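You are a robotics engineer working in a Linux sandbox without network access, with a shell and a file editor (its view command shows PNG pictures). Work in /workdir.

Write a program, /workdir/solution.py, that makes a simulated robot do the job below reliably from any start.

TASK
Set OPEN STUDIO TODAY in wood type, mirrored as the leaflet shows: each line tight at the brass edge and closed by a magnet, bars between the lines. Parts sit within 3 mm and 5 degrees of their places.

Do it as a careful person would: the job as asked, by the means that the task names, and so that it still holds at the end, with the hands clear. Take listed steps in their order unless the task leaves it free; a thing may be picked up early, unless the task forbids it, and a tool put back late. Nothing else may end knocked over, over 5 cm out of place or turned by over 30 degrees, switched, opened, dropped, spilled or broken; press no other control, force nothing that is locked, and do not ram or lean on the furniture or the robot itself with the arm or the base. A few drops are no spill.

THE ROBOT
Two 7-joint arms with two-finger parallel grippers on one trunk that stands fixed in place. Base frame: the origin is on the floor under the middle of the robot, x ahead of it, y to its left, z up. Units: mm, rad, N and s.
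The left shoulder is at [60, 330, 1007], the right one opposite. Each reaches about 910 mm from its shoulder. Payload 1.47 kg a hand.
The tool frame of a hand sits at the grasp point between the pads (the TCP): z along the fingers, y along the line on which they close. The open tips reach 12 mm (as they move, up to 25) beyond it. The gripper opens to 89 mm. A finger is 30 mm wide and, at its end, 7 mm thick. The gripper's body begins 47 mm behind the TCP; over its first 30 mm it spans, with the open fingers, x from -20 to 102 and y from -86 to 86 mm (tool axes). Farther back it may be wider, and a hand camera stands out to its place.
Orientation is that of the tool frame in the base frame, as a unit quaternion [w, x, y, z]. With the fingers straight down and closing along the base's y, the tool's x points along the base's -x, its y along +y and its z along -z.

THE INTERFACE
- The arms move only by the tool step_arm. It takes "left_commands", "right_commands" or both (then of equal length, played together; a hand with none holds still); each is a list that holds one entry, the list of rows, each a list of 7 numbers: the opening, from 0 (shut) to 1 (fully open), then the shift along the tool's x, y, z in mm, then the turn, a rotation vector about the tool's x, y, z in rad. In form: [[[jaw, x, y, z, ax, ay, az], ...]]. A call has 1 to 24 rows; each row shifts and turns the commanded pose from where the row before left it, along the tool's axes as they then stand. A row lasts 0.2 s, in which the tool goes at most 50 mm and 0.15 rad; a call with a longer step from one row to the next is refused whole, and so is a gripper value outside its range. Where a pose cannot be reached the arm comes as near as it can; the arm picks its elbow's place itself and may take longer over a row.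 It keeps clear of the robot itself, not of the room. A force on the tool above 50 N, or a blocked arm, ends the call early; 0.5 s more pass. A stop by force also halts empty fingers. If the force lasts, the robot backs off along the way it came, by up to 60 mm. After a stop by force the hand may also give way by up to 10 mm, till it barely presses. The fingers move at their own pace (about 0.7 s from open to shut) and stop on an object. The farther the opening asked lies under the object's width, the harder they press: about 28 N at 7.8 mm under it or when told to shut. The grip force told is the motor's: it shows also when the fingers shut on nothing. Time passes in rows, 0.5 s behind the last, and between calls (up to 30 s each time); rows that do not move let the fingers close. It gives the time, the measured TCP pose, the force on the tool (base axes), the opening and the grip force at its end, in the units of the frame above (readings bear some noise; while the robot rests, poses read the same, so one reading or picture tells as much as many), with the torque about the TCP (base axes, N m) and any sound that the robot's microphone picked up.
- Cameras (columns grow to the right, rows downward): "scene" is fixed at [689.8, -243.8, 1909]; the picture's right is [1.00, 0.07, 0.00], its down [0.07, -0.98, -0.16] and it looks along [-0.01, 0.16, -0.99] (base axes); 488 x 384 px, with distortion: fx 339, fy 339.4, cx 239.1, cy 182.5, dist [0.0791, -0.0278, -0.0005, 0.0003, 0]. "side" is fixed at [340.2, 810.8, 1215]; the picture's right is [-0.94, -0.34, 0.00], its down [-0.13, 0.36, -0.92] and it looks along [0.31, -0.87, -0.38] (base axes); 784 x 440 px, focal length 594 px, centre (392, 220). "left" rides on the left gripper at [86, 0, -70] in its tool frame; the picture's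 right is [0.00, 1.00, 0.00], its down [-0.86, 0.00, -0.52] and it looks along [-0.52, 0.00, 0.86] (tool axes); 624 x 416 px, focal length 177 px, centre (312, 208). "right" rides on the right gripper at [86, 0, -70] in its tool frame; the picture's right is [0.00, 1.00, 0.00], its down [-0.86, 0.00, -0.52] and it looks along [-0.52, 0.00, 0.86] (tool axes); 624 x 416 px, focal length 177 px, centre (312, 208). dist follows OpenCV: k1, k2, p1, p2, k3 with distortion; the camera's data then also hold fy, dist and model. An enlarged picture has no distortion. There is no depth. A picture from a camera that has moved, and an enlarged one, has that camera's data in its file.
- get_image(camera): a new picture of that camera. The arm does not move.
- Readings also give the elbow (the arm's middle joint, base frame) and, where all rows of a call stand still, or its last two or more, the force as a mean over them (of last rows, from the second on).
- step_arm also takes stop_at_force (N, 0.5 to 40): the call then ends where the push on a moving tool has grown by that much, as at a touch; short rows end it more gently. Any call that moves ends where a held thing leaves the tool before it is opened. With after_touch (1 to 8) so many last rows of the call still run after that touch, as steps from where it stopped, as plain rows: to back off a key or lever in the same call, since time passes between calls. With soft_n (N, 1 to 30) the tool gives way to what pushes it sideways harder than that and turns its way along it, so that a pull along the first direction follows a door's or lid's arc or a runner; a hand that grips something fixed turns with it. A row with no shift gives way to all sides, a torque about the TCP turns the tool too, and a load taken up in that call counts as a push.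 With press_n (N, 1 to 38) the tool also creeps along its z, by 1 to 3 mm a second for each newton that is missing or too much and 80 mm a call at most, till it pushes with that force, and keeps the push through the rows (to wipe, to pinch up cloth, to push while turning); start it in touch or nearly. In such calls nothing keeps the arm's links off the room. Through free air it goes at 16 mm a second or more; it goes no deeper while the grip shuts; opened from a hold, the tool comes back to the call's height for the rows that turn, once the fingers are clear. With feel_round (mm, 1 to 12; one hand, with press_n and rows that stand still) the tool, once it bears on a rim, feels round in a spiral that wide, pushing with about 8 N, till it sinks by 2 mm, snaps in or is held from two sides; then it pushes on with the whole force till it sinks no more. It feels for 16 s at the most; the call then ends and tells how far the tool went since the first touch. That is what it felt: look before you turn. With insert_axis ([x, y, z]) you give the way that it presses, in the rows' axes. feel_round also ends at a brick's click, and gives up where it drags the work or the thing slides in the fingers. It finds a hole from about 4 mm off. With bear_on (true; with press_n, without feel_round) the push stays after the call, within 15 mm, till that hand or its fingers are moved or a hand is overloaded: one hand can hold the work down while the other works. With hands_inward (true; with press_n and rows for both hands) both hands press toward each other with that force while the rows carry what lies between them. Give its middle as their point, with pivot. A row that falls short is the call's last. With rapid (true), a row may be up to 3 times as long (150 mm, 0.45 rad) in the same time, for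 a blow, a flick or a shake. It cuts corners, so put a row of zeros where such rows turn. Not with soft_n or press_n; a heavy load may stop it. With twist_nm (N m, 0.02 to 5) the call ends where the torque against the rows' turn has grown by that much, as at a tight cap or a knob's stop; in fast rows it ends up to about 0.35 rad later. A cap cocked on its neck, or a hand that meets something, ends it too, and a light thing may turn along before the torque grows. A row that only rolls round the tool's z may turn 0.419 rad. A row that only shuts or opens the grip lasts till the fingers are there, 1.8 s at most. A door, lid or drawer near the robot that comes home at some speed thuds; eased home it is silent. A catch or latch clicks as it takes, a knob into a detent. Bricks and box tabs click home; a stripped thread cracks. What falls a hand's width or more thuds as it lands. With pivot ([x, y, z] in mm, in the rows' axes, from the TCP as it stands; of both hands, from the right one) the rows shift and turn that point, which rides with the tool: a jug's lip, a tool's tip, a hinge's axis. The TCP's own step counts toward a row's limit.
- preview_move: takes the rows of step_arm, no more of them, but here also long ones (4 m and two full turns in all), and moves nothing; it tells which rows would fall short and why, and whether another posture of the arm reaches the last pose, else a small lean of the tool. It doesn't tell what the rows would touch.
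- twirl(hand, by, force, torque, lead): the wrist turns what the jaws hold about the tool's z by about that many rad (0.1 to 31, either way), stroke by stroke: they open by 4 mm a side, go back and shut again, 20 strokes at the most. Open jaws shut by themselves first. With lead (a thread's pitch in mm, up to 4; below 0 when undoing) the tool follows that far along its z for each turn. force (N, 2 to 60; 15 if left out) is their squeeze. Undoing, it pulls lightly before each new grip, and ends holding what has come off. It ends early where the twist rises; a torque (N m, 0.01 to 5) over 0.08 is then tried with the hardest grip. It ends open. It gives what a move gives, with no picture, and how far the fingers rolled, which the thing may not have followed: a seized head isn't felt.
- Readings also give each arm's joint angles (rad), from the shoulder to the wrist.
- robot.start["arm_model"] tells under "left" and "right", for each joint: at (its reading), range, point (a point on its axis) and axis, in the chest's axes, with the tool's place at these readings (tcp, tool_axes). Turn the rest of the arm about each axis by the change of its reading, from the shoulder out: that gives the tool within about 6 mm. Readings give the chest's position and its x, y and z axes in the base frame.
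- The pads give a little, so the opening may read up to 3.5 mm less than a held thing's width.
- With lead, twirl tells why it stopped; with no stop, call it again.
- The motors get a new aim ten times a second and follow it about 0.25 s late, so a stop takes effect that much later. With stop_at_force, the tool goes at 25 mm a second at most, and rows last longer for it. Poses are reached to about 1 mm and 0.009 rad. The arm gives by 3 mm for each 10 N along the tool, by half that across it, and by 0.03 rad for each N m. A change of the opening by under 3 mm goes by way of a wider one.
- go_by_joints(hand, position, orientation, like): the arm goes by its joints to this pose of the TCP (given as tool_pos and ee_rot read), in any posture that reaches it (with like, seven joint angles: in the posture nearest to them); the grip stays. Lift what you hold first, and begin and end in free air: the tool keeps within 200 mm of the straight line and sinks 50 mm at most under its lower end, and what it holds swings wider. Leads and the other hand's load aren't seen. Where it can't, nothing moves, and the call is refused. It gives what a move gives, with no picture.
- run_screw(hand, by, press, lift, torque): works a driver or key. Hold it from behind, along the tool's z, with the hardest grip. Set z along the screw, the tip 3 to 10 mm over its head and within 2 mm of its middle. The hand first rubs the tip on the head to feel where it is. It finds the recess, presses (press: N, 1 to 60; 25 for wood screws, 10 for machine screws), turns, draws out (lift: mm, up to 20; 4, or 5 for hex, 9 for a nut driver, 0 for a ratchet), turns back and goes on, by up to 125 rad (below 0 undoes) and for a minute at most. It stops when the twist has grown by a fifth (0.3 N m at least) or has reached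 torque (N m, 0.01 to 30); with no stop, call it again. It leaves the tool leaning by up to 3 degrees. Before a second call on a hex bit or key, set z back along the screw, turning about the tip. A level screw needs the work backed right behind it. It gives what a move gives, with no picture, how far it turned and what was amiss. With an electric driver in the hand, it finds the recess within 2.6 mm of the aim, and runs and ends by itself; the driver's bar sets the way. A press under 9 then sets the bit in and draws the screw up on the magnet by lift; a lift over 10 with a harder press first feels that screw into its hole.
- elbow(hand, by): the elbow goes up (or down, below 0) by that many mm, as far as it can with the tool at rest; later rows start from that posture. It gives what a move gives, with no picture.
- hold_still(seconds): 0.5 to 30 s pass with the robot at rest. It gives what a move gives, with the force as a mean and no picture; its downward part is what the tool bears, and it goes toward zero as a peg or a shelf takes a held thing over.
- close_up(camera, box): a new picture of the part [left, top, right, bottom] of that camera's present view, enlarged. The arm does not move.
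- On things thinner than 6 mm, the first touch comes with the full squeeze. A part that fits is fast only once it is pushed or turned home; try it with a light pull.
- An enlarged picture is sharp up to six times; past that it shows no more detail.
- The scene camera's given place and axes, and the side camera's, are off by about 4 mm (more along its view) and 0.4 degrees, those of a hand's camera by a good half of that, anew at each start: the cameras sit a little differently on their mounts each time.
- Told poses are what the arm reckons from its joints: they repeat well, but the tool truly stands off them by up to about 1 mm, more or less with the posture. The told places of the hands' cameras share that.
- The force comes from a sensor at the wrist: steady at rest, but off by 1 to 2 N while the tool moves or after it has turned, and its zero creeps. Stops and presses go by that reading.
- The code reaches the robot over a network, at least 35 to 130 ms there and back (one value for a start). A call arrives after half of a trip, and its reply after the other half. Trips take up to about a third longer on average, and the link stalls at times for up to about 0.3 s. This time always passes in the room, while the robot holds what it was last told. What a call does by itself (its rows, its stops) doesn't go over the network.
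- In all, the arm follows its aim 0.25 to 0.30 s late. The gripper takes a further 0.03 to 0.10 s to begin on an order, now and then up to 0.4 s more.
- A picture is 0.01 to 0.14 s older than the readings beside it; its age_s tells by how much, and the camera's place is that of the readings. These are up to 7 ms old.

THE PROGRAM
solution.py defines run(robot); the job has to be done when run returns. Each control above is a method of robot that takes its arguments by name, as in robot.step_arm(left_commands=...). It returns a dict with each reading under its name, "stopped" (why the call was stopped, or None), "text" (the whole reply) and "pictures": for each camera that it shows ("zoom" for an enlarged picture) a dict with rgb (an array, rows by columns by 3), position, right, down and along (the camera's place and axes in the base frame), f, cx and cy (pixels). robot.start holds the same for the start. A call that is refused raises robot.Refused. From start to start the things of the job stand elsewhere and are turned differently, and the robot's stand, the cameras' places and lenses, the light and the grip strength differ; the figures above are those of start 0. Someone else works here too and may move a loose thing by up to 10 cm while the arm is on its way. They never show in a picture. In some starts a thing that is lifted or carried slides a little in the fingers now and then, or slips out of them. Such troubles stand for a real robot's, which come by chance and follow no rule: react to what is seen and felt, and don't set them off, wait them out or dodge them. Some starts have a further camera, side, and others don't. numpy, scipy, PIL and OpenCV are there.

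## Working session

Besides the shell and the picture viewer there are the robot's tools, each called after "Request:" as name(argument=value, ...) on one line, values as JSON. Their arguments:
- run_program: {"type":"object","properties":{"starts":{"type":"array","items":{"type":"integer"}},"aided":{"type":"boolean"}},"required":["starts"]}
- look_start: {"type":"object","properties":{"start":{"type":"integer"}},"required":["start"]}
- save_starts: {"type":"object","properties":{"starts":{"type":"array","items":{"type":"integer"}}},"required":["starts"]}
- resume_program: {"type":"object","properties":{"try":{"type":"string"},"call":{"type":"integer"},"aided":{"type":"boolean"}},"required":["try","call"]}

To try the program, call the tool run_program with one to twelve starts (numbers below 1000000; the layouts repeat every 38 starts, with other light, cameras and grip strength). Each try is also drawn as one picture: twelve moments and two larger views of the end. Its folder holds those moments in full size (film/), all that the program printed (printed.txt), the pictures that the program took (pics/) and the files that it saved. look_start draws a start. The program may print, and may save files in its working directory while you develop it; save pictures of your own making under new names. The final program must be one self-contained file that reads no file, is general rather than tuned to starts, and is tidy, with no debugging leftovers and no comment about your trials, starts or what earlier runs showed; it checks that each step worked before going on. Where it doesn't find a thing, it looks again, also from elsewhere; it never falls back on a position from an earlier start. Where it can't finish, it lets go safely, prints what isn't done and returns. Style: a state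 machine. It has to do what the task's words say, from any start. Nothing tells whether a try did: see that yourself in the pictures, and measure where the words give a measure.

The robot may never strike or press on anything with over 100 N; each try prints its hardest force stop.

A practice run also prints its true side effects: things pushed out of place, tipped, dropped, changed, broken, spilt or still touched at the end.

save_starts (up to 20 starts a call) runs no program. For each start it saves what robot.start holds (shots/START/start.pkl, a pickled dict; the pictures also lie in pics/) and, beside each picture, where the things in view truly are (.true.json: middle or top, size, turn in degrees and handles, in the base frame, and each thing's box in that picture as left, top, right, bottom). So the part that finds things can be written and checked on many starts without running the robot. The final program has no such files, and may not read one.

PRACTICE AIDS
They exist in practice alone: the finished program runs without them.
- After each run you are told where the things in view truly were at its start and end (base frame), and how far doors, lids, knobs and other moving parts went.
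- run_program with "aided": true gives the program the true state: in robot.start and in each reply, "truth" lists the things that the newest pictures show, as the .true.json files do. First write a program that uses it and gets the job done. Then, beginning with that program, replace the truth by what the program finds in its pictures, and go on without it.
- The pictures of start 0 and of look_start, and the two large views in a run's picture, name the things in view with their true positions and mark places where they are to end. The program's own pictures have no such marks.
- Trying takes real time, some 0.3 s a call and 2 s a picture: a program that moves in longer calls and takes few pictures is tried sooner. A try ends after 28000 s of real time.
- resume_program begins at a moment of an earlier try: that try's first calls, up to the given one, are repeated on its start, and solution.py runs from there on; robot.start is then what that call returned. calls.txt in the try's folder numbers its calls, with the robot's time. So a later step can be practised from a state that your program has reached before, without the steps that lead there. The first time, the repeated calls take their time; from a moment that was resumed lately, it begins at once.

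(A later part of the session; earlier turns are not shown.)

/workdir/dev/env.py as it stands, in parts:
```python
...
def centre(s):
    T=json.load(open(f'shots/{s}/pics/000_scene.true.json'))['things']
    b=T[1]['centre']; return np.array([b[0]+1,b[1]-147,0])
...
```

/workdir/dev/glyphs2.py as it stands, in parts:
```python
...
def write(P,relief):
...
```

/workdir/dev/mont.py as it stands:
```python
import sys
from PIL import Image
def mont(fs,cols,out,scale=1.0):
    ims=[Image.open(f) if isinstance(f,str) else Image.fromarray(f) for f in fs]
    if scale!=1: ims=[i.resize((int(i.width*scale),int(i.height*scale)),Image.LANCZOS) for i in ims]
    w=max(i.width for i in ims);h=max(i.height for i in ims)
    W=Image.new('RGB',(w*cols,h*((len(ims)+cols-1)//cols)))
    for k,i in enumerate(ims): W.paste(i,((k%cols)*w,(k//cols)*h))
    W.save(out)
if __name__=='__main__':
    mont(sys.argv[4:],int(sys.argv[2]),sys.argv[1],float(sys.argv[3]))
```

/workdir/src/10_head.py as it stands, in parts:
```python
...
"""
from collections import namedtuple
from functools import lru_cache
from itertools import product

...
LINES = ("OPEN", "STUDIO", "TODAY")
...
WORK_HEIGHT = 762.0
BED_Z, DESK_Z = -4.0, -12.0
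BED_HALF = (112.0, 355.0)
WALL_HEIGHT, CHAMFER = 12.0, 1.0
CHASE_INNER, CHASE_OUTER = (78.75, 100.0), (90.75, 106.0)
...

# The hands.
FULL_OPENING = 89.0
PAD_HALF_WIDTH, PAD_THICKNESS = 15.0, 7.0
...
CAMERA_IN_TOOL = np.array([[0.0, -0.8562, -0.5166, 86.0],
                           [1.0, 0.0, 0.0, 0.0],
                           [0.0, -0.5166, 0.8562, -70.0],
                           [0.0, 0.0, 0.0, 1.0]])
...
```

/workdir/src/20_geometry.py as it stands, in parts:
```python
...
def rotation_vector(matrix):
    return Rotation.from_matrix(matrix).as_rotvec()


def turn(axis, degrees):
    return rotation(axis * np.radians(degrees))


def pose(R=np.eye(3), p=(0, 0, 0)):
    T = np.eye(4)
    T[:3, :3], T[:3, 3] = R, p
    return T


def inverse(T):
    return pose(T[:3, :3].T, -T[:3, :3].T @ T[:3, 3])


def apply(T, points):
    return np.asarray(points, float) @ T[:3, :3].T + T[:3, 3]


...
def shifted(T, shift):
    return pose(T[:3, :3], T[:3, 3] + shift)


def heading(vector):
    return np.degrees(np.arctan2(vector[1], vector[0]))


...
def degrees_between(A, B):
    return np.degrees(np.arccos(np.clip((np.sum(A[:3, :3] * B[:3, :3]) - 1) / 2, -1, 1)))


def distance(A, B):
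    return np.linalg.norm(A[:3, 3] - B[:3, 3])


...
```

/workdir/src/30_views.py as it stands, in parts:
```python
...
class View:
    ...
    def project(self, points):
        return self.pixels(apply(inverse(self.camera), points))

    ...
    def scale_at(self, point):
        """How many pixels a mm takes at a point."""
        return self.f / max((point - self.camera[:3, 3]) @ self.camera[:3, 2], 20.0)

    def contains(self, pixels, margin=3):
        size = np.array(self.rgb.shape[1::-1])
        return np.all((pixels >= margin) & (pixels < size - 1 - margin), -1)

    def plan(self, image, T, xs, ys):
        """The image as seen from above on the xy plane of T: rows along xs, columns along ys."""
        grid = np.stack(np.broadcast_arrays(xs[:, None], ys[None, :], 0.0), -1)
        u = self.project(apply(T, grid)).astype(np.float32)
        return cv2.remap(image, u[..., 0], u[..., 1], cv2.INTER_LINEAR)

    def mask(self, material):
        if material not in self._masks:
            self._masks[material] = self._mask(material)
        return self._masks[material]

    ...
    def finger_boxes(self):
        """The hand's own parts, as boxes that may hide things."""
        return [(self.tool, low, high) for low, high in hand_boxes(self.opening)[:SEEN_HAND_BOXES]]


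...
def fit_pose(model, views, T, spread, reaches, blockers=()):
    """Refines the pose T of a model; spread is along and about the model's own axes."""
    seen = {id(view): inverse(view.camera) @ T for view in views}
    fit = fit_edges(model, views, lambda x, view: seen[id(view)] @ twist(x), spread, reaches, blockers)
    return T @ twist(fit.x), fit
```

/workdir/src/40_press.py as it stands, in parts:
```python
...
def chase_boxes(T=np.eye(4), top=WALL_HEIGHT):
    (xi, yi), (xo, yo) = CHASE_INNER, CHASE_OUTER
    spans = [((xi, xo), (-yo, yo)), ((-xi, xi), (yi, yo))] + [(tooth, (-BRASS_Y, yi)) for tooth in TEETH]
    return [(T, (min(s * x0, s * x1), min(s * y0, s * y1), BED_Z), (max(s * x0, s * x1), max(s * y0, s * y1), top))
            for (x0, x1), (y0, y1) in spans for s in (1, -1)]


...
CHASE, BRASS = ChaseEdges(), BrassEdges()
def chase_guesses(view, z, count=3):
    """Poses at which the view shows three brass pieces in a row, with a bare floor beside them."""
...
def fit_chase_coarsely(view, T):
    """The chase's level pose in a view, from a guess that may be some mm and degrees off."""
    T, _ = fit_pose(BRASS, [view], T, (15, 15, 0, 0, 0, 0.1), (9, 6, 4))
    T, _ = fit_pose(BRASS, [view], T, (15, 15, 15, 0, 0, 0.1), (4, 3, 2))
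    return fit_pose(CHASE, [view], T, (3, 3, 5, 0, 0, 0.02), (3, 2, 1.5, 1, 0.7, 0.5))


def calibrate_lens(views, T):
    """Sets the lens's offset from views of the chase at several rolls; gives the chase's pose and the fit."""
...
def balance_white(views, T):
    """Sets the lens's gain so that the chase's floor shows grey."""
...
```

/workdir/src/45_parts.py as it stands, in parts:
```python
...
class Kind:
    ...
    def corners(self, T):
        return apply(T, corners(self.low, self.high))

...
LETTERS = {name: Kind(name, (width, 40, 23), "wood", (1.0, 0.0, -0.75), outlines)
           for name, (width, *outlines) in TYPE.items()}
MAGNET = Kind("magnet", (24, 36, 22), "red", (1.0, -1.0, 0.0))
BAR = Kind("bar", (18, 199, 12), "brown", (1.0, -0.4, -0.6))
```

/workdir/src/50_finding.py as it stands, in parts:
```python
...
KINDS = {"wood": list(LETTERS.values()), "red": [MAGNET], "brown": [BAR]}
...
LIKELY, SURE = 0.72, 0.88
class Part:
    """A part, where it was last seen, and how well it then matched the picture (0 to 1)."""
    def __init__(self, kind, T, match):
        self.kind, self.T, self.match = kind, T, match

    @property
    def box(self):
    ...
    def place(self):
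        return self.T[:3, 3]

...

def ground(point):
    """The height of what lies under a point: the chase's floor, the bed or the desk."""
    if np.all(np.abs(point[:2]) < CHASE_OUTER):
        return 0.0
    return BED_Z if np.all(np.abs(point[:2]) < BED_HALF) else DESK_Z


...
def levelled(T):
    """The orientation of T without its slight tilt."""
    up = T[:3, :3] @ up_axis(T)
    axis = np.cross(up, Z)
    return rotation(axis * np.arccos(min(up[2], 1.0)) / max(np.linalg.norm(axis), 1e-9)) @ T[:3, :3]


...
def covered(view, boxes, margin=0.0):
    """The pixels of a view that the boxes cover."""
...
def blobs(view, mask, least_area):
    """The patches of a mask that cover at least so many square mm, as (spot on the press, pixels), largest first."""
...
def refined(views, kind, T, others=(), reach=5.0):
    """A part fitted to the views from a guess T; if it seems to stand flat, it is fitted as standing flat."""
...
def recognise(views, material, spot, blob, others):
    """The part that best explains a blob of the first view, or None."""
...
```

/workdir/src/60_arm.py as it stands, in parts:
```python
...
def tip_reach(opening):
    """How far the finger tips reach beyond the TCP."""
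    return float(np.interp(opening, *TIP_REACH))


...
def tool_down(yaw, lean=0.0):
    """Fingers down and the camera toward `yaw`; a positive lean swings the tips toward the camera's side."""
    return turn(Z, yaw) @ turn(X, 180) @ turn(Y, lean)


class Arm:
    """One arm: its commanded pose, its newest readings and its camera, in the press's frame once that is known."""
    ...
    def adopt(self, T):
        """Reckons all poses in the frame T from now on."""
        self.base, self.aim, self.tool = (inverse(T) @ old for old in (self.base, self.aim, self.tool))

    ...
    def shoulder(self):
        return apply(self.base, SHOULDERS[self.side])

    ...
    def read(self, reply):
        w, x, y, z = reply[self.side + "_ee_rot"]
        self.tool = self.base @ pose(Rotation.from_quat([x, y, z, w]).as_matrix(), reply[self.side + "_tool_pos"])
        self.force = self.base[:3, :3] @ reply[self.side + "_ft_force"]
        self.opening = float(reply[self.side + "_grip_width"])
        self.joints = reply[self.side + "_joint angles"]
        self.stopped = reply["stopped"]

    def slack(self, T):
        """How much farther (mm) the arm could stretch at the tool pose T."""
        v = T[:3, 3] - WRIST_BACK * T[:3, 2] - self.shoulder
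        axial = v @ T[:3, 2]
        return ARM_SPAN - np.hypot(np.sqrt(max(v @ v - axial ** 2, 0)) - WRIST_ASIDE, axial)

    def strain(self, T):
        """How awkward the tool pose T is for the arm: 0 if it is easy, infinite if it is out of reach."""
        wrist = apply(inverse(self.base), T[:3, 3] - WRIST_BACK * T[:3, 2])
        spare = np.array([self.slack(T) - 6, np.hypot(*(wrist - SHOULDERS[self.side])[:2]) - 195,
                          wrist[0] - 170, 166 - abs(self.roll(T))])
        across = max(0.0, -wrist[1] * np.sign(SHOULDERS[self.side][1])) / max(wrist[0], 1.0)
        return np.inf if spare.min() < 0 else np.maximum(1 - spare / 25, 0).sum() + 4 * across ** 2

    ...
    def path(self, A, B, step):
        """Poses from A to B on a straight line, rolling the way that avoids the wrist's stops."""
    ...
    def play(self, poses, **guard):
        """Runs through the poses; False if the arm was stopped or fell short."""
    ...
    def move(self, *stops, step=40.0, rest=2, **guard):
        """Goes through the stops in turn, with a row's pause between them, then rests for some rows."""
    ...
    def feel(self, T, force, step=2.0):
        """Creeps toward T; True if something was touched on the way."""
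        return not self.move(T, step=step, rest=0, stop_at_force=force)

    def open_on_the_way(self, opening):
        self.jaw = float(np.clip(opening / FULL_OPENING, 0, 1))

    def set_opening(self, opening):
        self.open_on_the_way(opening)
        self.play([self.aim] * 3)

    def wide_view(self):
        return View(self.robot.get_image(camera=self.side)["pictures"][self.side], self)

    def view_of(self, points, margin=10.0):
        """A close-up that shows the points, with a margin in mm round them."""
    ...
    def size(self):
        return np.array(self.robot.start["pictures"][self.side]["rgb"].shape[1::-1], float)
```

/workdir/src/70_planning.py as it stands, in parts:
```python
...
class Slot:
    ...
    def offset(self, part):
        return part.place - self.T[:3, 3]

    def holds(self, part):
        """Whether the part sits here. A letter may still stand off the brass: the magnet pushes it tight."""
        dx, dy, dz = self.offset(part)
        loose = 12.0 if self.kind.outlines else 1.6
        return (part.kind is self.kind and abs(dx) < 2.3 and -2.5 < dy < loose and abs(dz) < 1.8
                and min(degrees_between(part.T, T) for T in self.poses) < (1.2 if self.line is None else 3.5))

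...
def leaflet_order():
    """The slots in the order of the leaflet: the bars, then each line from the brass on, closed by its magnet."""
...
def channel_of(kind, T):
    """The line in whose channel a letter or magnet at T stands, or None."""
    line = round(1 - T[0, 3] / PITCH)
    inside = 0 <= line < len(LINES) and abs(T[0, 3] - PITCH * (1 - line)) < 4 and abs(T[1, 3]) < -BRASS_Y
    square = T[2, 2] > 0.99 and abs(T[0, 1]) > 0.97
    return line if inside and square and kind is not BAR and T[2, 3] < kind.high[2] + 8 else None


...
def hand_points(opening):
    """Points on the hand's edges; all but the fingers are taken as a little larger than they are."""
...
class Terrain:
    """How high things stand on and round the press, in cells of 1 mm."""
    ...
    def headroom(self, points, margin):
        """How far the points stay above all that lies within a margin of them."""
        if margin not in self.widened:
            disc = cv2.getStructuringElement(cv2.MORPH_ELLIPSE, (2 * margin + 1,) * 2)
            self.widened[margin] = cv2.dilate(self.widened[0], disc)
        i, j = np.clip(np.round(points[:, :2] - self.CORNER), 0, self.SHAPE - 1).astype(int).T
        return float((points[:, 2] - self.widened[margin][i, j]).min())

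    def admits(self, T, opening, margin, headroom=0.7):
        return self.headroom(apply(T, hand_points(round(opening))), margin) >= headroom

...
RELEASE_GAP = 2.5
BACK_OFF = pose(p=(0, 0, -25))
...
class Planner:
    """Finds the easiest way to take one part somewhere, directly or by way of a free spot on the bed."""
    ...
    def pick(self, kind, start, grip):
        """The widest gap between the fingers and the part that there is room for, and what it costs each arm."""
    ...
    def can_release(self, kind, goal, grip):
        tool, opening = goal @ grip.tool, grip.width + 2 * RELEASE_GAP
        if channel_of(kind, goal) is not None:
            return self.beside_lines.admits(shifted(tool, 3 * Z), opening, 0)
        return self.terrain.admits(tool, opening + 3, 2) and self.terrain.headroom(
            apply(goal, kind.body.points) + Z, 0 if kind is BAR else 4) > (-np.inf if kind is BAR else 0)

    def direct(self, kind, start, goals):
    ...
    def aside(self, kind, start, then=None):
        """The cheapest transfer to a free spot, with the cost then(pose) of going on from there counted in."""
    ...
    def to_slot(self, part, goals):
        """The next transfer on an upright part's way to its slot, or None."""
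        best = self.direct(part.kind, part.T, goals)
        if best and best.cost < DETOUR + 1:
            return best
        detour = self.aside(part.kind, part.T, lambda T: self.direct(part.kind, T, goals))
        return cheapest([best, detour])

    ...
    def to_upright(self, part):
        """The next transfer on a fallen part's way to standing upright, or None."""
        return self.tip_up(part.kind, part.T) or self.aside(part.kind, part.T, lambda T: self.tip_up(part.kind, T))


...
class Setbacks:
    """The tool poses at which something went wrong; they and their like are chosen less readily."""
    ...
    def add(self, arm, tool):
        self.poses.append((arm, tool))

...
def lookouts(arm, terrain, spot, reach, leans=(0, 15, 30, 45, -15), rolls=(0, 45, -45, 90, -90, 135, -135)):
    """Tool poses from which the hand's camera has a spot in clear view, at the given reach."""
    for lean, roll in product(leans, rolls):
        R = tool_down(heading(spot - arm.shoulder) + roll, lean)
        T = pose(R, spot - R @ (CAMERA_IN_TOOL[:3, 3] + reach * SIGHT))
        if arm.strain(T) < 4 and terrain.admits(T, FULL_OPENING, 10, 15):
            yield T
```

```bash
cd /workdir && python - <<'E'
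s=open('src/70_planning.py').read()
s=s.replace('''        if channel_of(kind, goal) is not None:
            return self.beside_lines.admits(shifted(tool, 3 * Z), opening, 0)
        return self.terrain.admits(tool, opening + 3, 2) and self.terrain.headroom(
            apply(goal, kind.body.points) + Z, 0 if kind is BAR else 4) > (-np.inf if kind is BAR else 0)
''','''        if in_chase(goal[:3, 3]):
            return self.beside_lines.admits(shifted(tool, 3 * Z), opening, 0)
        return self.terrain.admits(tool, opening + 3, 2) and self.terrain.headroom(apply(goal, kind.body.points), 4) > -1
''')
open('src/70_planning.py','w').write(s)
s=open('src/50_finding.py').read()
s=s.replace('''def ground(point):
    """The height of what lies under a point: the chase's floor, the bed or the desk."""
    if np.all(np.abs(point[:2]) < CHASE_OUTER):
''','''def in_chase(point):
    return bool(np.all(np.abs(point[:2]) < CHASE_OUTER))


def ground(point):
    """The height of what lies under a point: the chase's floor, the bed or the desk."""
    if in_chase(point):
''')
s+='''

def leaflet_boxes(view):
    """Steps that enclose the leaflet, which leans back from its foot behind the bed."""
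    xs, ys = np.arange(BED_HALF[0] + 2, 260.0, 2), np.arange(-600.0, 600.0, 2)
    paper = view.plan(np.uint8(view.mask("paper")), pose(p=DESK_Z * Z), xs, ys)
    count, labels, stats, _ = cv2.connectedComponentsWithStats(cv2.morphologyEx(paper, cv2.MORPH_CLOSE, np.ones((5, 5))))
    if count < 2 or stats[1:, cv2.CC_STAT_WIDTH].max() < 100:
        return []
    rows, columns = np.nonzero(labels == 1 + stats[1:, cv2.CC_STAT_WIDTH].argmax())
    foot = xs[int(np.percentile(rows, 0.5))]
    span = ys[columns[xs[rows] < foot + 16]]
    return [(np.eye(4), (foot + back - 2, span.min() - 4, DESK_Z), (foot + back + 10, span.max() + 4, DESK_Z + rise))
            for back in range(0, 200, 10) for rise in [min(LEAFLET_SLOPE * (back + 10), LEAFLET_HEIGHT)]]
'''
open('src/50_finding.py','w').write(s)
s=open('src/10_head.py').read()
s=s.replace('''
# The hands.''','''LEAFLET_SLOPE, LEAFLET_HEIGHT = 1.5, 260.0

# The hands.''')
open('src/10_head.py','w').write(s)
E
cat > src/80_job.py <<'E'


# --------------------------------------------------------------------------- the job

OVERVIEWS = ((500, -170), (400, -170), (600, -100), (500, 0), (400, -350), (600, -350), (400, 100))
STATIONS = ((35, 170), (35, 380), (35, -170), (35, -380))
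ENTRY_GAP = 4.0
CARRY_HEIGHT = 32.0
ATTEMPTS_PER_SLOT = 14


class Compositor:
    """The job as a state machine: each state does one step, checks it, and returns the state to go on with."""

    def __init__(self, robot):
        self.robot = robot
        self.arms = [Arm(robot, "right"), Arm(robot, "left")]
        self.arm = None
        self.slots = leaflet_order()
        self.parts, self.leaflet = [], []
        self.setbacks, self.attempts = Setbacks(), Counter()
        self.slot = self.part = self.transfer = self.planner = self.lost_at = None
        self.surveys = self.inspections = 0

    # ---- what is known

    def occupants(self):
        """The parts that sit in their slots; in a line they count only as far as it is unbroken from the brass."""
        seated, broken = {}, set()
        for slot in self.slots:
            part = next((part for part in self.parts if slot.holds(part)), None)
            if part and slot.line not in broken:
                seated[slot] = part
            elif slot.line is not None:
                broken.add(slot.line)
        return seated

    def loose_parts(self):
        seated = self.occupants().values()
        return [part for part in self.parts if part not in seated]

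    def boxes(self, but=None):
        return [part.box for part in self.parts if part is not but]

    def boxes_near(self, spot, but=None):
        """What may hide a part at a spot, or blend with it."""
        near = [part.box for part in self.parts
                if part is not but and np.linalg.norm(part.place - spot) < 60 + part.kind.high.max()]
        return near + (chase_boxes() if np.all(np.abs(spot[:2]) < np.add(CHASE_OUTER, 50)) else [])

    def terrain(self, but=None):
        return Terrain(self.boxes(but) + self.leaflet)

    def planner_for(self, part):
        clear_of_lines = [other.box for other in self.parts
                          if other is not part and channel_of(other.kind, other.T) is None]
        return Planner(self.arms, self.terrain(part), Terrain(clear_of_lines + self.leaflet), self.setbacks)

    def entries(self, slot):
        """The poses at which a part is lowered into its line, a little way off its neighbour."""
        if slot.line is None:
            return slot.poses
        lag = max([0.0] + [other.offset(part)[1] for other, part in self.occupants().items() if other.line == slot.line])
        return [shifted(T, (ENTRY_GAP + lag) * Y) for T in slot.poses]

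    # ---- moving and looking

    def use(self, arm):
        """Gives one arm the press to itself."""
        if self.arm not in (arm, None):
            self.travel(self.arm.rest_pose)
        self.arm = arm

    def travel(self, goal, load=None, rest=3):
        """Takes the working hand to a pose, as low as it can pass over everything with its load's corners."""
        arm, terrain = self.arm, self.terrain(self.part if load is not None else None)
        points = np.vstack([hand_points(round(max(arm.opening, arm.jaw * FULL_OPENING)))] + ([] if load is None else [load]))
        lowest = min(arm.aim[2, 3], goal[2, 3])
        for level in lowest + np.arange(0, 300, 10):
            ends = [shifted(T, max(0.0, level - T[2, 3]) * Z) for T in (arm.aim, goal)]
            if all(terrain.headroom(apply(T, points), 10) > 8 for T in ends[:1] + arm.path(*ends, 20)):
                break
        return arm.move(*ends, goal, rest=rest)

    def look_at(self, spot, reach, **choices):
        """Brings a hand's camera over a spot; False if neither gets there."""
        terrain = self.terrain()
        for arm in sorted(self.arms, key=lambda arm: np.linalg.norm(spot - arm.shoulder) - 60 * (arm is self.arm)):
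            for T in islice(lookouts(arm, terrain, spot, reach, **choices), 2):
                self.use(arm)
                arm.open_on_the_way(FULL_OPENING)
                if self.travel(T):
                    return True
        return False

    def anchor(self):
        """Sets the working arm's frame anew by the chase, which is under its camera; gives the view."""
        view = self.arm.view_of(corners((-CHASE_OUTER[0], -CHASE_OUTER[1], 0), (*CHASE_OUTER, WALL_HEIGHT)), 3)
        T, fit = fit_pose(CHASE, [view], np.eye(4), (1.5, 1.5, 0.7, 0, 0, 0.004), (1.5, 1.0, 0.7, 0.6, 0.5), self.boxes())
        log("  anchor", fit.x[:3].round(2), round(np.degrees(fit.x[5]), 2), round(fit.support, 2), fit.count)  # DBG
        if fit.support > 0.45 and fit.count > 60:
            self.arm.adopt(T)

    def scan(self, spot, radius):
        """Recognises the unknown parts round a spot from where the camera is; gives the spots left unexplained."""
        wide, views, doubtful = self.arm.wide_view(), [], []
        for material in ("brown", "red", "wood"):
            margin = 20 + max(np.linalg.norm(kind.high) for kind in KINDS[material])
            tried = []
            while True:
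                seed = next((seed for seed, _ in self.unexplained(wide, material)
                             if np.linalg.norm((seed - spot)[:2]) < radius and on_desk(seed, self.surveys)
                             and all(np.linalg.norm(seed - other) > 4 for other in tried)), None)
                if seed is None:
                    break
                tried.append(seed)
                frame = seed + corners((-margin, -margin, 0), (margin, margin, 0))
                view = next((view for view in views if view.contains(view.project(frame)).all()
                             and (material == "brown" or view.scale_at(seed) > 2)), None)
                if view is None:
                    view = self.arm.view_of(seed, margin + 25)
                    views.append(view)
                if not self.identify([view], material, seed):
                    doubtful.append((material, seed))
        return doubtful

    def unexplained(self, view, material):
        known = covered(view, self.boxes() + chase_boxes()[4:] + self.leaflet + view.finger_boxes(), 2.5)
        return blobs(view, view.mask(material) & ~known, 900 if material == "brown" else 130)

    def identify(self, views, material, spot):
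        """Adds the part that the views show at a spot to the known ones, and gives it; None if there is none."""
        best = None
        for k, view in enumerate(views):
            near = [blob for blob in self.unexplained(view, material) if np.linalg.norm(blob[0] - spot) < 35]
            if near and (best is None or best.match < SURE):
                part = recognise(views[k:] + views[:k], material, *near[0], self.boxes_near(spot))
                if part and (best is None or part.match > best.match):
                    best = part
        if best and all(np.linalg.norm(best.place - part.place) > 11 for part in self.parts):
            self.parts.append(best)
            log("  found", best, round(best.match, 2), "z %.1f yaw %.0f" % (best.place[2], heading(best.T[:3, 0])), best.T[2, :3].round(2))  # DBG
            return best
        log("  nothing", material, spot.round())  # DBG
        return None

    def study(self, material, spot):
        """Looks at a spot from above and, unless a part plainly stands upright there, from the sides."""
        views = []
        if self.look_at(spot, 200):
            views.append(self.arm.view_of(spot, 130 if material == "brown" else 50))
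            if not any(np.linalg.norm(seed - spot) < 35 for seed, _ in self.unexplained(views[0], material)):
                return None
            part = self.identify(views, material, spot)
            if part and part.upright and part.match >= SURE:
                return part
            if part:
                self.parts.remove(part)
                spot = part.place
        for rolls in ((60, 90, 30), (-60, -90, -30), (150, -150, 0)):
            if material != "brown" and self.look_at(spot, 230, leans=(55, 40), rolls=rolls):
                views.append(self.arm.view_of(spot, 50))
        part = self.identify(views, material, spot)
        if part:
            part.studied = True
        return part

    def resolve(self, doubtful):
        """Takes a closer look at the unexplained spots that no known part accounts for."""
        seen = []
        for material, spot in doubtful:
            known = [part.place for part in self.parts if part.kind.material == material]
            if len(known) < sum(slot.kind.material == material for slot in self.slots) and all(
                    np.linalg.norm(spot - other) > 22 for other in known + seen):
                seen.append(spot)
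                self.study(material, spot)

    # ---- the states

    def find_press(self):
        right, left = self.arms
        for arm in self.arms:
            arm.move(shifted(arm.aim, max(0.0, WORK_HEIGHT + 290 - arm.aim[2, 3]) * Z), rest=0)
        left.move(left.rest_pose, rest=0)
        for x, y in OVERVIEWS:
            right.move(pose(tool_down(heading(np.array([x, y, 0]) - right.shoulder) + 150), (x, y, WORK_HEIGHT + 300)), rest=3)
            view = right.view_of(corners((x - 200, y - 160, WORK_HEIGHT), (x + 200, y + 170, WORK_HEIGHT)), 0)
            for guess in chase_guesses(view, WORK_HEIGHT):
                T, fit = fit_chase_coarsely(view, guess)
                log("press", T[:3, 3].round(1), round(fit.support, 2), fit.count)  # DBG
                if fit.support > 0.55 and fit.count > 300:
                    for arm in self.arms:
                        arm.adopt(pose(T[:3, :3], (*T[:2, 3], WORK_HEIGHT)))
                    return self.calibrate
        print("The chase was not found.")
        return None

    def calibrate(self):
        for arm in self.arms:
            self.use(arm)
            if not any(self.calibrate_camera(reach) and self.touch_floor() for reach in (150, 190)):
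                print("The {} hand's camera could not be checked against the chase.".format(arm.side))
                return self.finish
        if self.look_at(np.array([90.0, 0, 0]), 380):
            self.leaflet = leaflet_boxes(self.arm.wide_view())
            log("leaflet", self.leaflet[:1] and self.leaflet[0][1:])  # DBG
        return self.survey

    def calibrate_camera(self, height):
        """Finds how the camera truly sits on the hand, from views of the chase at several rolls."""
        arm, views = self.arm, []
        out = -arm.shoulder * [1, 1, 0]
        spot = out / np.linalg.norm(out) * min(0.0, 670 - np.linalg.norm(out)) + height * Z
        sense = 1 if arm.side == "right" else -1
        for roll, shift in ((140, 0), (50, 0), (-40, 0), (-130, 0), (-130, np.array([-40, -50 * sense, -40]))):
            arm.move(pose(tool_down(heading(out) + sense * roll), spot + shift), rest=4)
            views.append(arm.view_of(corners((-CHASE_OUTER[0], -CHASE_OUTER[1], 0), (*CHASE_OUTER, WALL_HEIGHT)), 5))
        balance_white(views, np.eye(4))
        T, fit = calibrate_lens(views, np.eye(4))
        log("lens", arm.side, fit.x[:3].round(1), (fit.x[3:6] * 1000).round(1), fit.x[6:9].round(1), round(fit.support, 2), arm.lens.gain.round(2))  # DBG
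        arm.adopt(T)
        return fit.support > 0.5

    def touch_floor(self):
        """Ties the height that the camera sees to the finger tips, by a light touch on the chase's floor."""
        arm = self.arm
        spot = np.array([-50.0, np.sign(arm.shoulder[1]) * 55, tip_reach(30)])
        T = next((T for lean in (0, 10, 20, 30) for T in [pose(tool_down(0, lean), spot)] if arm.strain(T) < np.inf), None)
        if T is None:
            return False
        arm.open_on_the_way(30)
        arm.move(shifted(T, 70 * Z), shifted(T, 22 * Z))
        arm.feel(shifted(T, 12 * Z), 3, 4)
        touched = arm.feel(shifted(T, -15 * Z), 3, 1.2)
        floor = apply(arm.tool, hand_points(round(arm.opening)))[:, 2].min()
        log("touch", touched, round(floor, 2), arm.force.round(1), round(arm.opening, 1))  # DBG
        arm.open_on_the_way(FULL_OPENING)
        arm.move(shifted(arm.aim, 90 * Z), rest=0)
        if touched:
            arm.lens.offset = inverse(CAMERA_IN_TOOL) @ pose(p=-floor * Z) @ CAMERA_IN_TOOL @ arm.lens.offset
            arm.adopt(pose(p=floor * Z))
        return touched

    def survey(self):
        """Finds all loose parts; each later survey looks from other places and farther out."""
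        self.parts = list(self.occupants().values())
        stations = [np.array([x, y, 0.0]) for x, y in STATIONS]
        if self.surveys:
            stations = [np.zeros(3)] + [station * [1, 1 + 0.15 * self.surveys, 1] + (-1) ** self.surveys * 50 * X for station in stations]
        doubtful = []
        for station in stations:
            if self.look_at(station, 300):
                doubtful += self.scan(station, 200 + 40 * self.surveys)
        self.resolve(doubtful)
        self.surveys += 1
        log("survey:", sorted(part.kind.name for part in self.parts))  # DBG
        return self.choose

    def search(self):
        """Looks anew at everything loose round the spot where a part was lost."""
        spot = self.lost_at * [1, 1, 0]
        self.parts = [part for part in self.parts if part in self.occupants().values()
                      or part is not self.part and np.linalg.norm((part.place - spot)[:2]) > 130]
        if self.look_at(spot, 300):
            self.resolve(self.scan(spot, 175))
        return self.choose

    def choose(self):
        """Picks the next slot in the leaflet's order, and the transfer that brings it nearer to being filled."""
        seated = self.occupants()
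        stuck = {slot.line for slot in self.slots if slot not in seated and self.attempts[slot] > ATTEMPTS_PER_SLOT}
        self.slot = next((slot for slot in self.slots if slot not in seated and slot.line not in stuck), None)
        if self.slot is None or None in stuck:
            return self.inspect
        self.attempts[self.slot] += 1
        loose, kind = self.loose_parts(), self.slot.kind
        strays = sorted((part for part in loose if in_chase(part.place)), key=lambda part: -part.place @ [0, 1, 30])
        fitting = [part for part in loose if part.kind is kind and part.upright]
        fallen = sorted((part for part in loose if part.kind.material == kind.material and not part.upright),
                        key=lambda part: abs(part.kind.size[0] - kind.size[0]))
        wanted = strays[:1] or fitting or fallen[:1]
        if wanted and not wanted[0].upright and not wanted[0].studied:
            self.parts.remove(wanted[0])
            self.study(wanted[0].kind.material, wanted[0].place)
            return self.choose
        if not wanted:
            if self.surveys > 5:
                self.attempts[self.slot] += ATTEMPTS_PER_SLOT
                return self.choose
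            return self.survey
        neighbours = sorted((part for part in loose if part not in wanted
                             and np.linalg.norm(part.place - wanted[0].place) < 75),
                            key=lambda part: np.linalg.norm(part.place - wanted[0].place))
        for group in [wanted] + [[part] for part in neighbours]:
            plans = []
            for part in group:
                planner = self.planner_for(part)
                if part in fitting and part in wanted and len(strays) <= 1:
                    transfer = planner.to_slot(part, self.entries(self.slot))
                elif part.upright or part not in wanted:
                    transfer = planner.aside(part.kind, part.T)
                else:
                    transfer = planner.to_upright(part)
                if transfer:
                    plans.append((transfer.cost + 0.3 * (transfer.arm is not self.arm), part, transfer, planner))
            if plans:
                _, self.part, self.transfer, self.planner = min(plans, key=lambda plan: plan[0])
                log(str(self.slot), "<-", self.part, self.transfer.arm.side, "cost %.1f gap %.1f" % (self.transfer.cost, self.transfer.gap), "to", self.transfer.goal[:3, 3].round(), "lean", round(np.degrees(np.arccos(min(1, -(self.part.T @ self.transfer.grip.tool)[2, 2])))))  # DBG
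                return self.approach
        self.attempts[self.slot] += 3
        self.part, self.lost_at = wanted[0], wanted[0].place
        log("no plan for", self.part)  # DBG
        return self.search

    def approach(self):
        """Goes over the part and makes sure that it is still there."""
        part, (_, arm, grip, gap, _) = self.part, self.transfer
        self.use(arm)
        arm.open_on_the_way(grip.width + 2 * gap)
        if not self.travel(shifted(part.T @ grip.tool @ BACK_OFF, 15 * Z)):
            return self.stumbled("the way to the part was blocked")
        view = arm.view_of(part.kind.corners(part.T), 10)
        seen = refined([view], part.kind, part.T, self.boxes_near(part.place, part))
        log("  hover", round(seen.match, 2), (seen.place - part.place).round(1), round(degrees_between(seen.T, part.T), 1), "z %.1f" % seen.place[2])  # DBG
        if seen.match < (0.8 if part.upright else 0.5):
            self.parts.remove(part)
            again = self.identify([view], part.kind.material, part.place)
            if again is None or again.kind is not part.kind or again.match > seen.match + 0.03:
                self.lost_at = part.place
                return self.choose if again else self.search
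            self.parts[-1] = part
        shift, part.T = distance(seen.T, part.T), seen.T
        room, costs = self.planner.pick(part.kind, part.T, grip)
        return self.grasp if shift < 15 and room >= gap and costs[self.arms.index(arm)] < np.inf else self.choose

    def grasp(self):
        """Lowers the fingers round the part, shuts them and lifts it."""
        arm, grip = self.arm, self.transfer.grip
        tool = self.part.T @ grip.tool
        arm.move(tool @ BACK_OFF, rest=0)
        if arm.feel(tool, 5, 4) and distance(arm.tool, tool) > 1.5:
            arm.move(tool @ BACK_OFF, rest=0)
            return self.stumbled("the fingers met something")
        arm.set_opening(0)
        log("  shut", round(arm.opening, 1), "of", grip.width, (arm.tool - tool)[:3, 3].round(1), arm.force.round(1))  # DBG
        if not self.holding():
            arm.set_opening(max(grip.width, arm.opening) + 2 * self.transfer.gap)
            arm.move(tool @ BACK_OFF, rest=0)
            return self.stumbled("the grip was not the part's width")
        arm.move(shifted(arm.aim, 15 * Z), step=5, rest=0)
        return self.carry

    def holding(self):
        return -4.5 < self.arm.opening - self.transfer.grip.width < 1.5

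    def carry(self):
        """Takes the part over its goal."""
        part, (_, arm, grip, _, goal) = self.part, self.transfer
        load = apply(inverse(grip.tool), part.kind.body.points[::3])
        arrived = self.holding() and self.travel(shifted(goal @ grip.tool, CARRY_HEIGHT * Z), load)
        if not self.holding() or not arrived and arm.stopped and "force" not in arm.stopped:
            arm.play([arm.aim] * 3)
            if not self.holding():
                return self.dropped()
        if not arrived:
            return self.put_back
        return self.set_in if in_chase(goal[:3, 3]) else self.put_down

    def put_back(self):
        """Returns a part that cannot be set as it is held."""
        self.setbacks.add(self.arm, self.part.T @ self.transfer.grip.tool)
        self.transfer = self.transfer._replace(goal=self.part.T)
        load = apply(inverse(self.transfer.grip.tool), self.part.kind.body.points[::3])
        self.travel(shifted(self.part.T @ self.transfer.grip.tool, CARRY_HEIGHT * Z), load)
        return self.put_down if self.holding() else self.dropped()

    def put_down(self):
        """Sets the part down on the bed."""
        _, arm, grip, _, goal = self.transfer
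        tool = goal @ grip.tool
        if not arm.feel(shifted(tool, 7 * Z), 5, 5):
            arm.feel(shifted(tool, -4 * Z), 3, 1.5)
        log("  down", (arm.tool - tool)[:3, 3].round(1), arm.force.round(1))  # DBG
        if not self.holding():
            return self.dropped()
        self.part.T = pose(levelled(goal), goal[:3, 3])
        self.let_go(4.0)
        if np.abs(goal[2, :3]).max() < 0.99:
            self.lost_at = goal[:3, 3]
            return self.search
        return self.choose

    def let_go(self, gap):
        self.arm.set_opening(self.transfer.grip.width + 2 * gap)
        self.arm.move(shifted(self.arm.aim, 15 * Z), step=7.5, rest=0)
        self.arm.move(shifted(self.arm.aim, 25 * Z), rest=3)

    def in_hand(self):
        """Where the held part truly is in the tool's frame, or None."""
        arm, kind = self.arm, self.part.kind
        expected = arm.tool @ inverse(self.transfer.grip.tool)
        seen = refined([arm.view_of(kind.corners(expected), 8)], kind, expected, self.boxes_near(expected[:3, 3], self.part))
        log("  in hand", round(seen.match, 2), (seen.place - expected[:3, 3]).round(2), np.degrees(rotation_vector(seen.T[:3, :3] @ expected[:3, :3].T)).round(2))  # DBG
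        if seen.match < 0.6:
            return None
        self.transfer = self.transfer._replace(grip=self.transfer.grip._replace(tool=inverse(seen.T) @ arm.tool))
        return seen.T

    def set_in(self):
        """Lowers the part into its channel or notches, and pushes a letter or magnet tight toward the brass."""
        arm, slot, origin = self.arm, self.slot, self.part.T
        for nudge in (0.0, 0.6, -0.6, 1.2, -1.2):
            self.part.T = arm.tool @ inverse(self.transfer.grip.tool)
            self.anchor()
            self.part.T = origin
            if self.in_hand() is None:
                return self.put_back if self.holding() else self.dropped()
            tool = shifted(self.transfer.goal @ self.transfer.grip.tool, nudge * X)
            tips = apply(tool, hand_points(round(arm.opening)))[:, 2].min()
            drop = max(0.3, (1.0 if slot.line is None else WALL_HEIGHT + 0.8) - tips)
            if drop > 7 or arm.slack(shifted(tool, 15 * Z)) < 2:
                return self.put_back
            arm.move(shifted(tool, (WALL_HEIGHT + 14) * Z), rest=0)
            arm.move(shifted(tool, (WALL_HEIGHT + 3) * Z), step=5, rest=2, stop_at_force=5)
            log("  above", (arm.tool - arm.aim)[:3, 3].round(2), np.degrees(rotation_vector(arm.tool[:3, :3] @ arm.aim[:3, :3].T)).round(2), arm.stopped)  # DBG
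            if not arm.stopped:
                arm.feel(shifted(tool, drop * Z), 9, 1.2)
            log("  lowered", (arm.tool - tool)[:3, 3].round(2), "drop %.1f" % drop, arm.force.round(1), bool(arm.stopped))  # DBG
            if not self.holding():
                return self.dropped()
            if arm.tool[2, 3] - tool[2, 3] < drop + 3:
                break
            arm.move(shifted(tool, CARRY_HEIGHT * Z), step=10, rest=3)
        else:
            return self.put_back
        if slot.line is not None:
            self.push_tight(tool[1, 3] - (self.transfer.goal[1, 3] - slot.T[1, 3]))
        self.part.T = arm.tool @ inverse(self.transfer.grip.tool)
        self.part.T[2, 3] = slot.T[2, 3]
        self.let_go(RELEASE_GAP)
        return self.check

    def push_tight(self, y):
        """Pushes the held part toward the brass until it bears there; y is where the tool should then be."""
        arm = self.arm
        for force in (4, 9, 15):
            arm.feel(shifted(arm.aim, (y - 2.5 - arm.aim[1, 3]) * Y), force, 1.2)
            log("  pushed", round(arm.tool[1, 3] - y, 2), arm.force.round(1), bool(arm.stopped))  # DBG
            if arm.tool[1, 3] - y < 0.8:
                break

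    def check(self):
        """Looks whether the part sits in its slot."""
        part = self.part
        view = self.arm.view_of(part.kind.corners(part.T), 12)
        seen = refined([view], part.kind, part.T, self.boxes_near(part.place, part), 2.5)
        log("  check", round(seen.match, 2), self.slot.offset(seen).round(2), round(min(degrees_between(seen.T, T) for T in self.slot.poses), 1), self.slot.holds(seen))  # DBG
        if seen.match < 0.6:
            self.lost_at = part.place
            return self.search
        part.T = seen.T
        return self.choose

    def stumbled(self, reason):
        """Notes a setback and has another look at the place."""
        print("Trying again for {}: {}.".format(self.slot, reason))
        log("  ", self.arm.stopped, self.arm.joints)  # DBG
        self.setbacks.add(self.arm, self.part.T @ self.transfer.grip.tool)
        self.lost_at = self.part.place
        return self.search

    def dropped(self):
        print("Trying again for {}: the part left the fingers.".format(self.slot))
        log("  ", self.arm.stopped, self.arm.tool[:3, 3].round())  # DBG
        self.lost_at = self.arm.tool[:3, 3].copy()
        self.arm.move(shifted(self.arm.aim, 30 * Z), rest=0)
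        return self.search

    def inspect(self):
        """Measures the whole forme once more; whatever is off goes back to being chosen."""
        self.inspections += 1
        before = self.occupants()
        if not self.look_at(np.zeros(3), 230):
            return self.finish
        self.anchor()
        for line in range(len(LINES)):
            members = [part for slot, part in before.items() if slot.line == line]
            if members:
                view = self.arm.view_of(np.vstack([part.kind.corners(part.T) for part in members]), 10)
                for part in members:
                    seen = refined([view], part.kind, part.T, self.boxes_near(part.place, part), 2.5)
                    log("  final", part.kind.name, round(seen.match, 2), next(slot for slot in before if before[slot] is part).offset(seen).round(1))  # DBG
                    if seen.match < 0.6:
                        self.parts.remove(part)
                    else:
                        part.T = seen.T
        if len(self.occupants()) == len(before) or self.inspections > 3:
            return self.finish
        self.part, self.lost_at = None, np.zeros(3)
        return self.search

    def finish(self):
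        """Takes the hands clear and tells what is not done."""
        if self.arm is not None:
            self.travel(self.arm.rest_pose)
        seated = self.occupants()
        missing = [str(slot) for slot in self.slots if slot not in seated]
        print("Not set: " + ", ".join(missing) + "." if missing else "All three lines are set and closed.")
        return None


def on_desk(spot, surveys):
    """Whether a spot lies in the stretch of desk that is searched; it grows from survey to survey."""
    return -150 < spot[0] < 215 + 50 * surveys and abs(spot[1]) < 485 + 50 * surveys


def log(*words):  # DBG
    open("log.txt", "a").write(" ".join(map(str, words)) + "\n")  # DBG


def run(robot):
    state = Compositor(robot).find_press
    while state is not None:
        state = state()
E
python - <<'E'
s=open('/workdir/src/50_finding.py').read()
s=s.replace("        self.kind, self.T, self.match = kind, T, match\n","        self.kind, self.T, self.match = kind, T, match\n        self.studied = False\n")
open('/workdir/src/50_finding.py','w').write(s)
s=open('/workdir/src/10_head.py').read()
s=s.replace("from collections import namedtuple","from collections import Counter, namedtuple").replace("from itertools import product","from itertools import islice, product")
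open('/workdir/src/10_head.py','w').write(s)
E
cat > dev/t2.py <<'E'
exec(open('dev/lib.py').read())
import json,time,types
from env import centre
log=print
class R: pass
for s in list(range(0,38)):
    st=pickle.load(open(f'shots/{s}/start.pkl','rb')); r=R(); r.start=st
    C=Compositor(r); c=centre(s)
    th={}
    for cam in ('scene','side','left','right'):
        f=f'shots/{s}/pics/000_{cam}.true.json'
        if os.path.exists(f):
            for t in json.load(open(f))['things']: th[(t['name'],tuple(t['centre']))]=t
    c=np.array([round((c[0]-27)/50)*50+27,round((c[1]+5)/50)*50-5,762.])
    for a in C.arms: a.adopt(pose(p=c))
    C.leaflet=[(np.eye(4),(118+b,26,-12),(130+b,454,-12+min(1.5*(b+10),260))) for b in range(0,200,10)]
    for t in th.values():
        n=t['name']; k=BAR if 'bar' in n else MAGNET if 'magnet' in n else LETTERS[n.split()[1].upper()]
        if t['tilt']>3: continue
        p=np.array(t['centre'])-c; p[2]=ground(p)+k.high[2]
        C.parts.append(Part(k,pose(turn(Z,t['yaw']+(90 if k is BAR else 0)),p),1))
    out=[]; t0=time.time()
    for slot in C.slots:
        cand=[p for p in C.loose_parts() if p.kind is slot.kind]
        if not cand:
            C.parts.append(Part(slot.kind,slot.T,1)); continue
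        pl=[(C.planner_for(p).to_slot(p,C.entries(slot)),p) for p in cand]
        pl=[x for x in pl if x[0]]
        if not pl: out.append(slot.kind.name+':NONE'); cand[0].T=slot.T; continue
        tr,p=min(pl,key=lambda x:x[0].cost)
        lean=round(np.degrees(np.arccos(min(1,-(p.T@tr.grip.tool)[2,2]))))
        out.append(f"{slot.kind.name[:3]}{tr.arm.side[0]}{lean or ''}{'' if in_chase(tr.goal[:3,3]) else '*'}")
        p.T=slot.T
    print(s,c[:2],' '.join(out),round(time.time()-t0,1),'start z',st['left_tool_pos'][2],st['right_tool_pos'][2])
E
python dev/t2.py
```

```text
0 [ 677. -105.] barr10 barr Or5 Pr20 El* Nr5 magr10 Sr30* Tr10 Ur30* Dr15 Ir Ol10 magl10 Tl15 Ol15 16.2 start z 1083.9 996.2
1 [ 577. -155.] barr barr Or5 Pr El20 magr Sr Tr Ur5 Dr Ir Or magl Tl10 Or15 1.9 start z 1014.5 1085.4
2 [627. -55.] barr bar:NONE Or Pr20* Er10 Nr15 magr5 Sr10 Tl10 Ur Dl Ir Ol magl Tl Ol 2.9 start z 1004.7 1089.0
3 [627. -55.] barr barl Or Pr20 Er5 Nr magr5 Sr Tl10 Ur Dl Ir Ol magl Tl Ol 1.2 start z 1029.8 1051.8
4 [ 627. -105.] barr barr Or Pr* Er Nr magr Sr10* Tl15 Ur Ir10 Ol5 magl Tr15 Ol5 7.5 start z 1010.0 1010.7
5 [627.  45.] barl barr Or5 Pr5 El5 magl Sr20* Tl10 Ur Dl Ir5 Ol magr10 Ol 1.8 start z 1085.6 1017.7
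6 [577. -55.] barr barl Or Pr5 El5 Nr10 magr Sr Tl Ur Dl Ir Ol magl Tl10 Ol 0.8 start z 1089.5 1065.2
7 [677. -55.] barr10 barl10 Or5 Pr5 Er15 Nr10 magr20 Sr30 Tl20 Ur Dl10 Ir Ol5 magl5 Tl10 Ol5 7.7 start z 1104.0 1022.8
8 [ 527. -105.] barr barr Or Pr El5 Nr magr Sr Tr Ur Dl Ir Ol magl Tr5 Ol5 0.9 start z 1010.6 1058.9
9 [677.  -5.] barr20 barl10 Or10 Pr15 El30 Nr20 magl20 Sr Tl10 Dl Ir40* Ol magr10 Tl Ol 15.7 start z 999.4 1040.6
10 [527. -55.] barr barl20 Or Pr El Nr magr Sr Tl Ur Dl Ir* Ol magl5 Tr 1.8 start z 1003.9 1028.3
11 [ 577. -105.] barr barr Or Pr El15 Nr magr Sr Tl5 Ur Dl Ir Ol magl Tl5 Ol 1.0 start z 1052.8 1057.5
12 [627.  45.] barl barr Ol10 Pr5 El5 Nr10 magl5 Sr Tl Ur Dl Ir5 O:NONE magr10 Tl 3.0 start z 1013.6 1082.9
13 [577. -55.] barr barl Or Pr El Nr magr Sr5 Tl Ur Dl Ir Ol magl10 Tl Ol 2.2 start z 1001.8 1033.3
14 [677.  -5.] barr20 barl Or10 Pr15 El30 Nr20 magl20 Sr20 Tl10 Ur Dl5 Ir30* Ol magr10 Ol 19.2 start z 1104.1 1072.3
15 [ 627. -105.] barr barr Or15 Er10 Nr magr Sr20* Tl15 Ur Dl10 Ir Ol5 magl Tl20* Or10* 9.4 start z 1097.9 1075.5
16 [677.  -5.] barr20 barl20 Ol* Pr30 El30 Nr20 magl20 Sr Tl10 Ur20* Dl5 Ir40* Ol magr10 Tl5 Or20* 24.9 start z 1097.9 1081.6
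17 [ 627. -105.] barr barr Or Pr Er Nr magr Tr10 Ur Dl10 Ir5 Ol5 magl Tl10 Ol10 0.9 start z 1079.2 1084.2
18 [ 577. -105.] barr barr Or Pr Er magr Sr Tl5 Ur Dl Ir Ol magl Tr5 Ol 0.8 start z 1104.2 1084.5
19 [ 677. -105.] barr barr10 Or10 Pr5 Er10 magr10 Sr10 Tr15 Ur20 Dl* Ir15 Or10 magl10 Or15 4.7 start z 1022.0 1064.3
20 [ 577. -155.] barr barr Or Pr5 Er Nr magr Tr5 Ur5 Dl5 Ir Or magl 1.2 start z 1036.8 1064.2
21 [ 677. -105.] barr barr10 Or5 Pr5 Er5 Nr5 magr10 Sr Tr15 Ur10 Dr10 Ir15 Ol10 magl10 Tl15 6.3 start z 1103.9 1036.6
22 [577.  -5.] barr barl Or Pr El magl Sr Tl Ur Dl Ir5 Ol magr Tl Ol 0.7 start z 1063.6 1075.2
23 [527.  45.] barr barl10 Or Pr El Nr magl Sr Tl Ur Dl Ir Ol magr Tr5 Ol15 0.8 start z 1003.3 1031.8
24 [627. -55.] barr barl Or Pr El15 Nr magr5 Sr10 Tl5 Ur Dl15 Ol magl Ol 0.8 start z 1090.1 994.6
25 [ 677. -105.] barr barr10 Or30* Pr5 Er25 Nr5 magr5 Sr15 Tr20 Ur20 Dr10 Ir10 Ol10 magl10 Tl15 6.1 start z 1013.6 1077.7
26 [527.  -5.] barr barl Or Pr El Nr magr Sr Tl Ur Dl Ir Ol magl10 Tl Ol 0.7 start z 1103.3 1091.9
27 [ 377. -105.] barr barr Or Pr El5 Nr magr Sr Tr Ur Dl5 Ir Ol magl15 Tl5 Ol5 1.0 start z 1087.7 1038.8
28 [527.  -5.] barr bar:NONE Ol Pr El magr Sr20 Tr Ur Dl Ir Ol magl20* Tr5 Or 4.9 start z 1103.9 1043.1
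29 [ 677. -105.] barr barr10 Ol* Pr20* El* Nr30 magr5 Sr25 Tl30 Ur Dr Ir Ol10 magl20* T:NONE 16.2 start z 1078.3 1033.3
30 [627. -55.] barr barl Or10 Pr10 El15 Nr magr5 Sr10 Tl10 Ur Dl Ir Ol Tr30* Or15 6.7 start z 1083.2 1006.7
31 [ 327. -155.] barr barr20 Or Pr20 Er5 Nr magr Sr Tr5 Dl5 Ir Ol5 magl5 Tr5 Ol10 1.8 start z 1008.1 1092.8
32 [ 577. -105.] barr barr Or Pr10* Er10 Nr5 magr Sr Tr Ur Dl Ir Ol magl5 Tl5 Ol 2.2 start z 1098.9 996.5
33 [ 677. -155.] barr barr10 Or5 Er5 magr10 Sr Tl* Ur Dr20 Ir Or15 magl15 T:NONE Ol20 9.3 start z 1096.9 1060.3
34 [ 627. -155.] barr barr10 Or Er15 Nr magr Sr Tl* Ur Dr Ol10 magl5 Tr20* 7.4 start z 1089.4 997.6
35 [627. -55.] barr barl Or15 Pr El* Nr20* magr5 Sr Tl10 Ur Dl Ir Ol Tl Ol 3.5 start z 1022.3 1047.0
36 [ 377. -105.] barr barr Or Pr Nr magr Sr Tr Ur Dl5 Ir20* Ol Tr5 Or5 1.9 start z 1063.0 1051.7
37 [ 627. -155.] barr barr Or Er10 Nr magr Sr Tr Dr10 Ir Or magl5 Tl15 Or10* 4.4 start z 1013.9 1078.7
```

```bash
cd /workdir && ls src && cat > dev/build.sh <<'E'
#!/bin/bash
# build.sh [final]
cd /workdir
if [ "$1" = final ]; then cat src/*.py | grep -v '# DBG$' | cat -s | python -c "
import sys,re
s=sys.stdin.read()
s=re.sub(r'\n\n(?=(def |class |@|# -----))',r'\n\n\n',s)
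s=re.sub(r'(# -----[^\n]*)\n\n\n',r'\1\n\n',s)
sys.stdout.write(s)" > solution.py
else cat src/*.py > solution.py; fi
python -c "import ast;ast.parse(open('solution.py').read())" && wc -l solution.py
E
chmod +x dev/build.sh && dev/build.sh
```

```text
10_head.py
15_type.py
20_geometry.py
30_views.py
40_press.py
45_parts.py
50_finding.py
60_arm.py
70_planning.py
80_job.py
1736 solution.py
```

Request:
run_program(starts=[8])

```text
start 8: the program ran to its end; ended at 61 s after 29 calls; force stops 0; side effects: none; picture: runs/011_start8/film.png
truly, at the start (base frame, mm): spacing bar middle [527.0, -252.0, 764.0], turned 0.0 degrees; spacing bar middle [527.0, 42.0, 764.0], turned 0.0 degrees; letter o block middle [458.0, 186.0, 770.0], turned -93.0 degrees; letter p block middle [600.0, -319.0, 770.0], turned 39.0 degrees; letter e block middle [484.0, 147.0, 770.0], turned -87.0 degrees; letter n block middle [549.0, -531.0, 762.0], turned -128.0 degrees; red block magnet middle [525.0, 331.0, 761.0], turned 62.0 degrees; letter s block middle [668.0, -314.0, 762.0], turned 34.0 degrees; letter t block middle [599.0, 98.0, 770.0], turned -90.0 degrees; letter u block middle [615.0, -384.0, 770.0], turned -137.0 degrees; letter d block middle [464.0, 317.0, 762.0], turned 37.0 degrees; letter i block middle [695.0, -122.0, 762.0], turned -120.0 degrees; letter o block middle [600.0, 213.0, 770.0], turned -32.0 degrees; red block magnet middle [585.0, -438.0, 769.0], turned 99.0 degrees; letter t block middle [542.0, 128.0, 770.0], turned -160.0 degrees; letter o block middle [475.0, -364.0, 770.0], turned 8.0 degrees
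truly, at the end (base frame, mm): spacing bar middle [527.0, -252.0, 764.0], turned 0.0 degrees; spacing bar middle [527.0, 42.0, 764.0], turned 0.0 degrees; letter o block middle [458.0, 186.0, 770.0], turned -93.0 degrees; letter p block middle [600.0, -319.0, 770.0], turned 39.0 degrees; letter e block middle [484.0, 147.0, 770.0], turned -87.0 degrees; letter n block middle [549.0, -531.0, 762.0], turned -128.0 degrees; red block magnet middle [525.0, 331.0, 761.0], turned 62.0 degrees; letter s block middle [668.0, -314.0, 762.0], turned 34.0 degrees; letter t block middle [599.0, 98.0, 770.0], turned -90.0 degrees; letter u block middle [615.0, -384.0, 770.0], turned -137.0 degrees; letter d block middle [464.0, 317.0, 762.0], turned 37.0 degrees; letter i block middle [695.0, -122.0, 762.0], turned -120.0 degrees; letter o block middle [600.0, 213.0, 770.0], turned -32.0 degrees; red block magnet middle [585.0, -438.0, 769.0], turned 99.0 degrees; letter t block middle [542.0, 128.0, 770.0], turned -160.0 degrees; letter o block middle [475.0, -364.0, 770.0], turned 8.0 degrees
The right hand's camera could not be checked against the chase.
Not set: a bar, a bar, the O of OPEN, the P of OPEN, the E of OPEN, the N of OPEN, the magnet of OPEN, the S of STUDIO, the T of STUDIO, the U of STUDIO, the D of STUDIO, the I of STUDIO, the O of STUDIO, the magnet of STUDIO, the T of TODAY, the O of TODAY, the D of TODAY, the A of TODAY, the Y of TODAY, the magnet of TODAY.
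```

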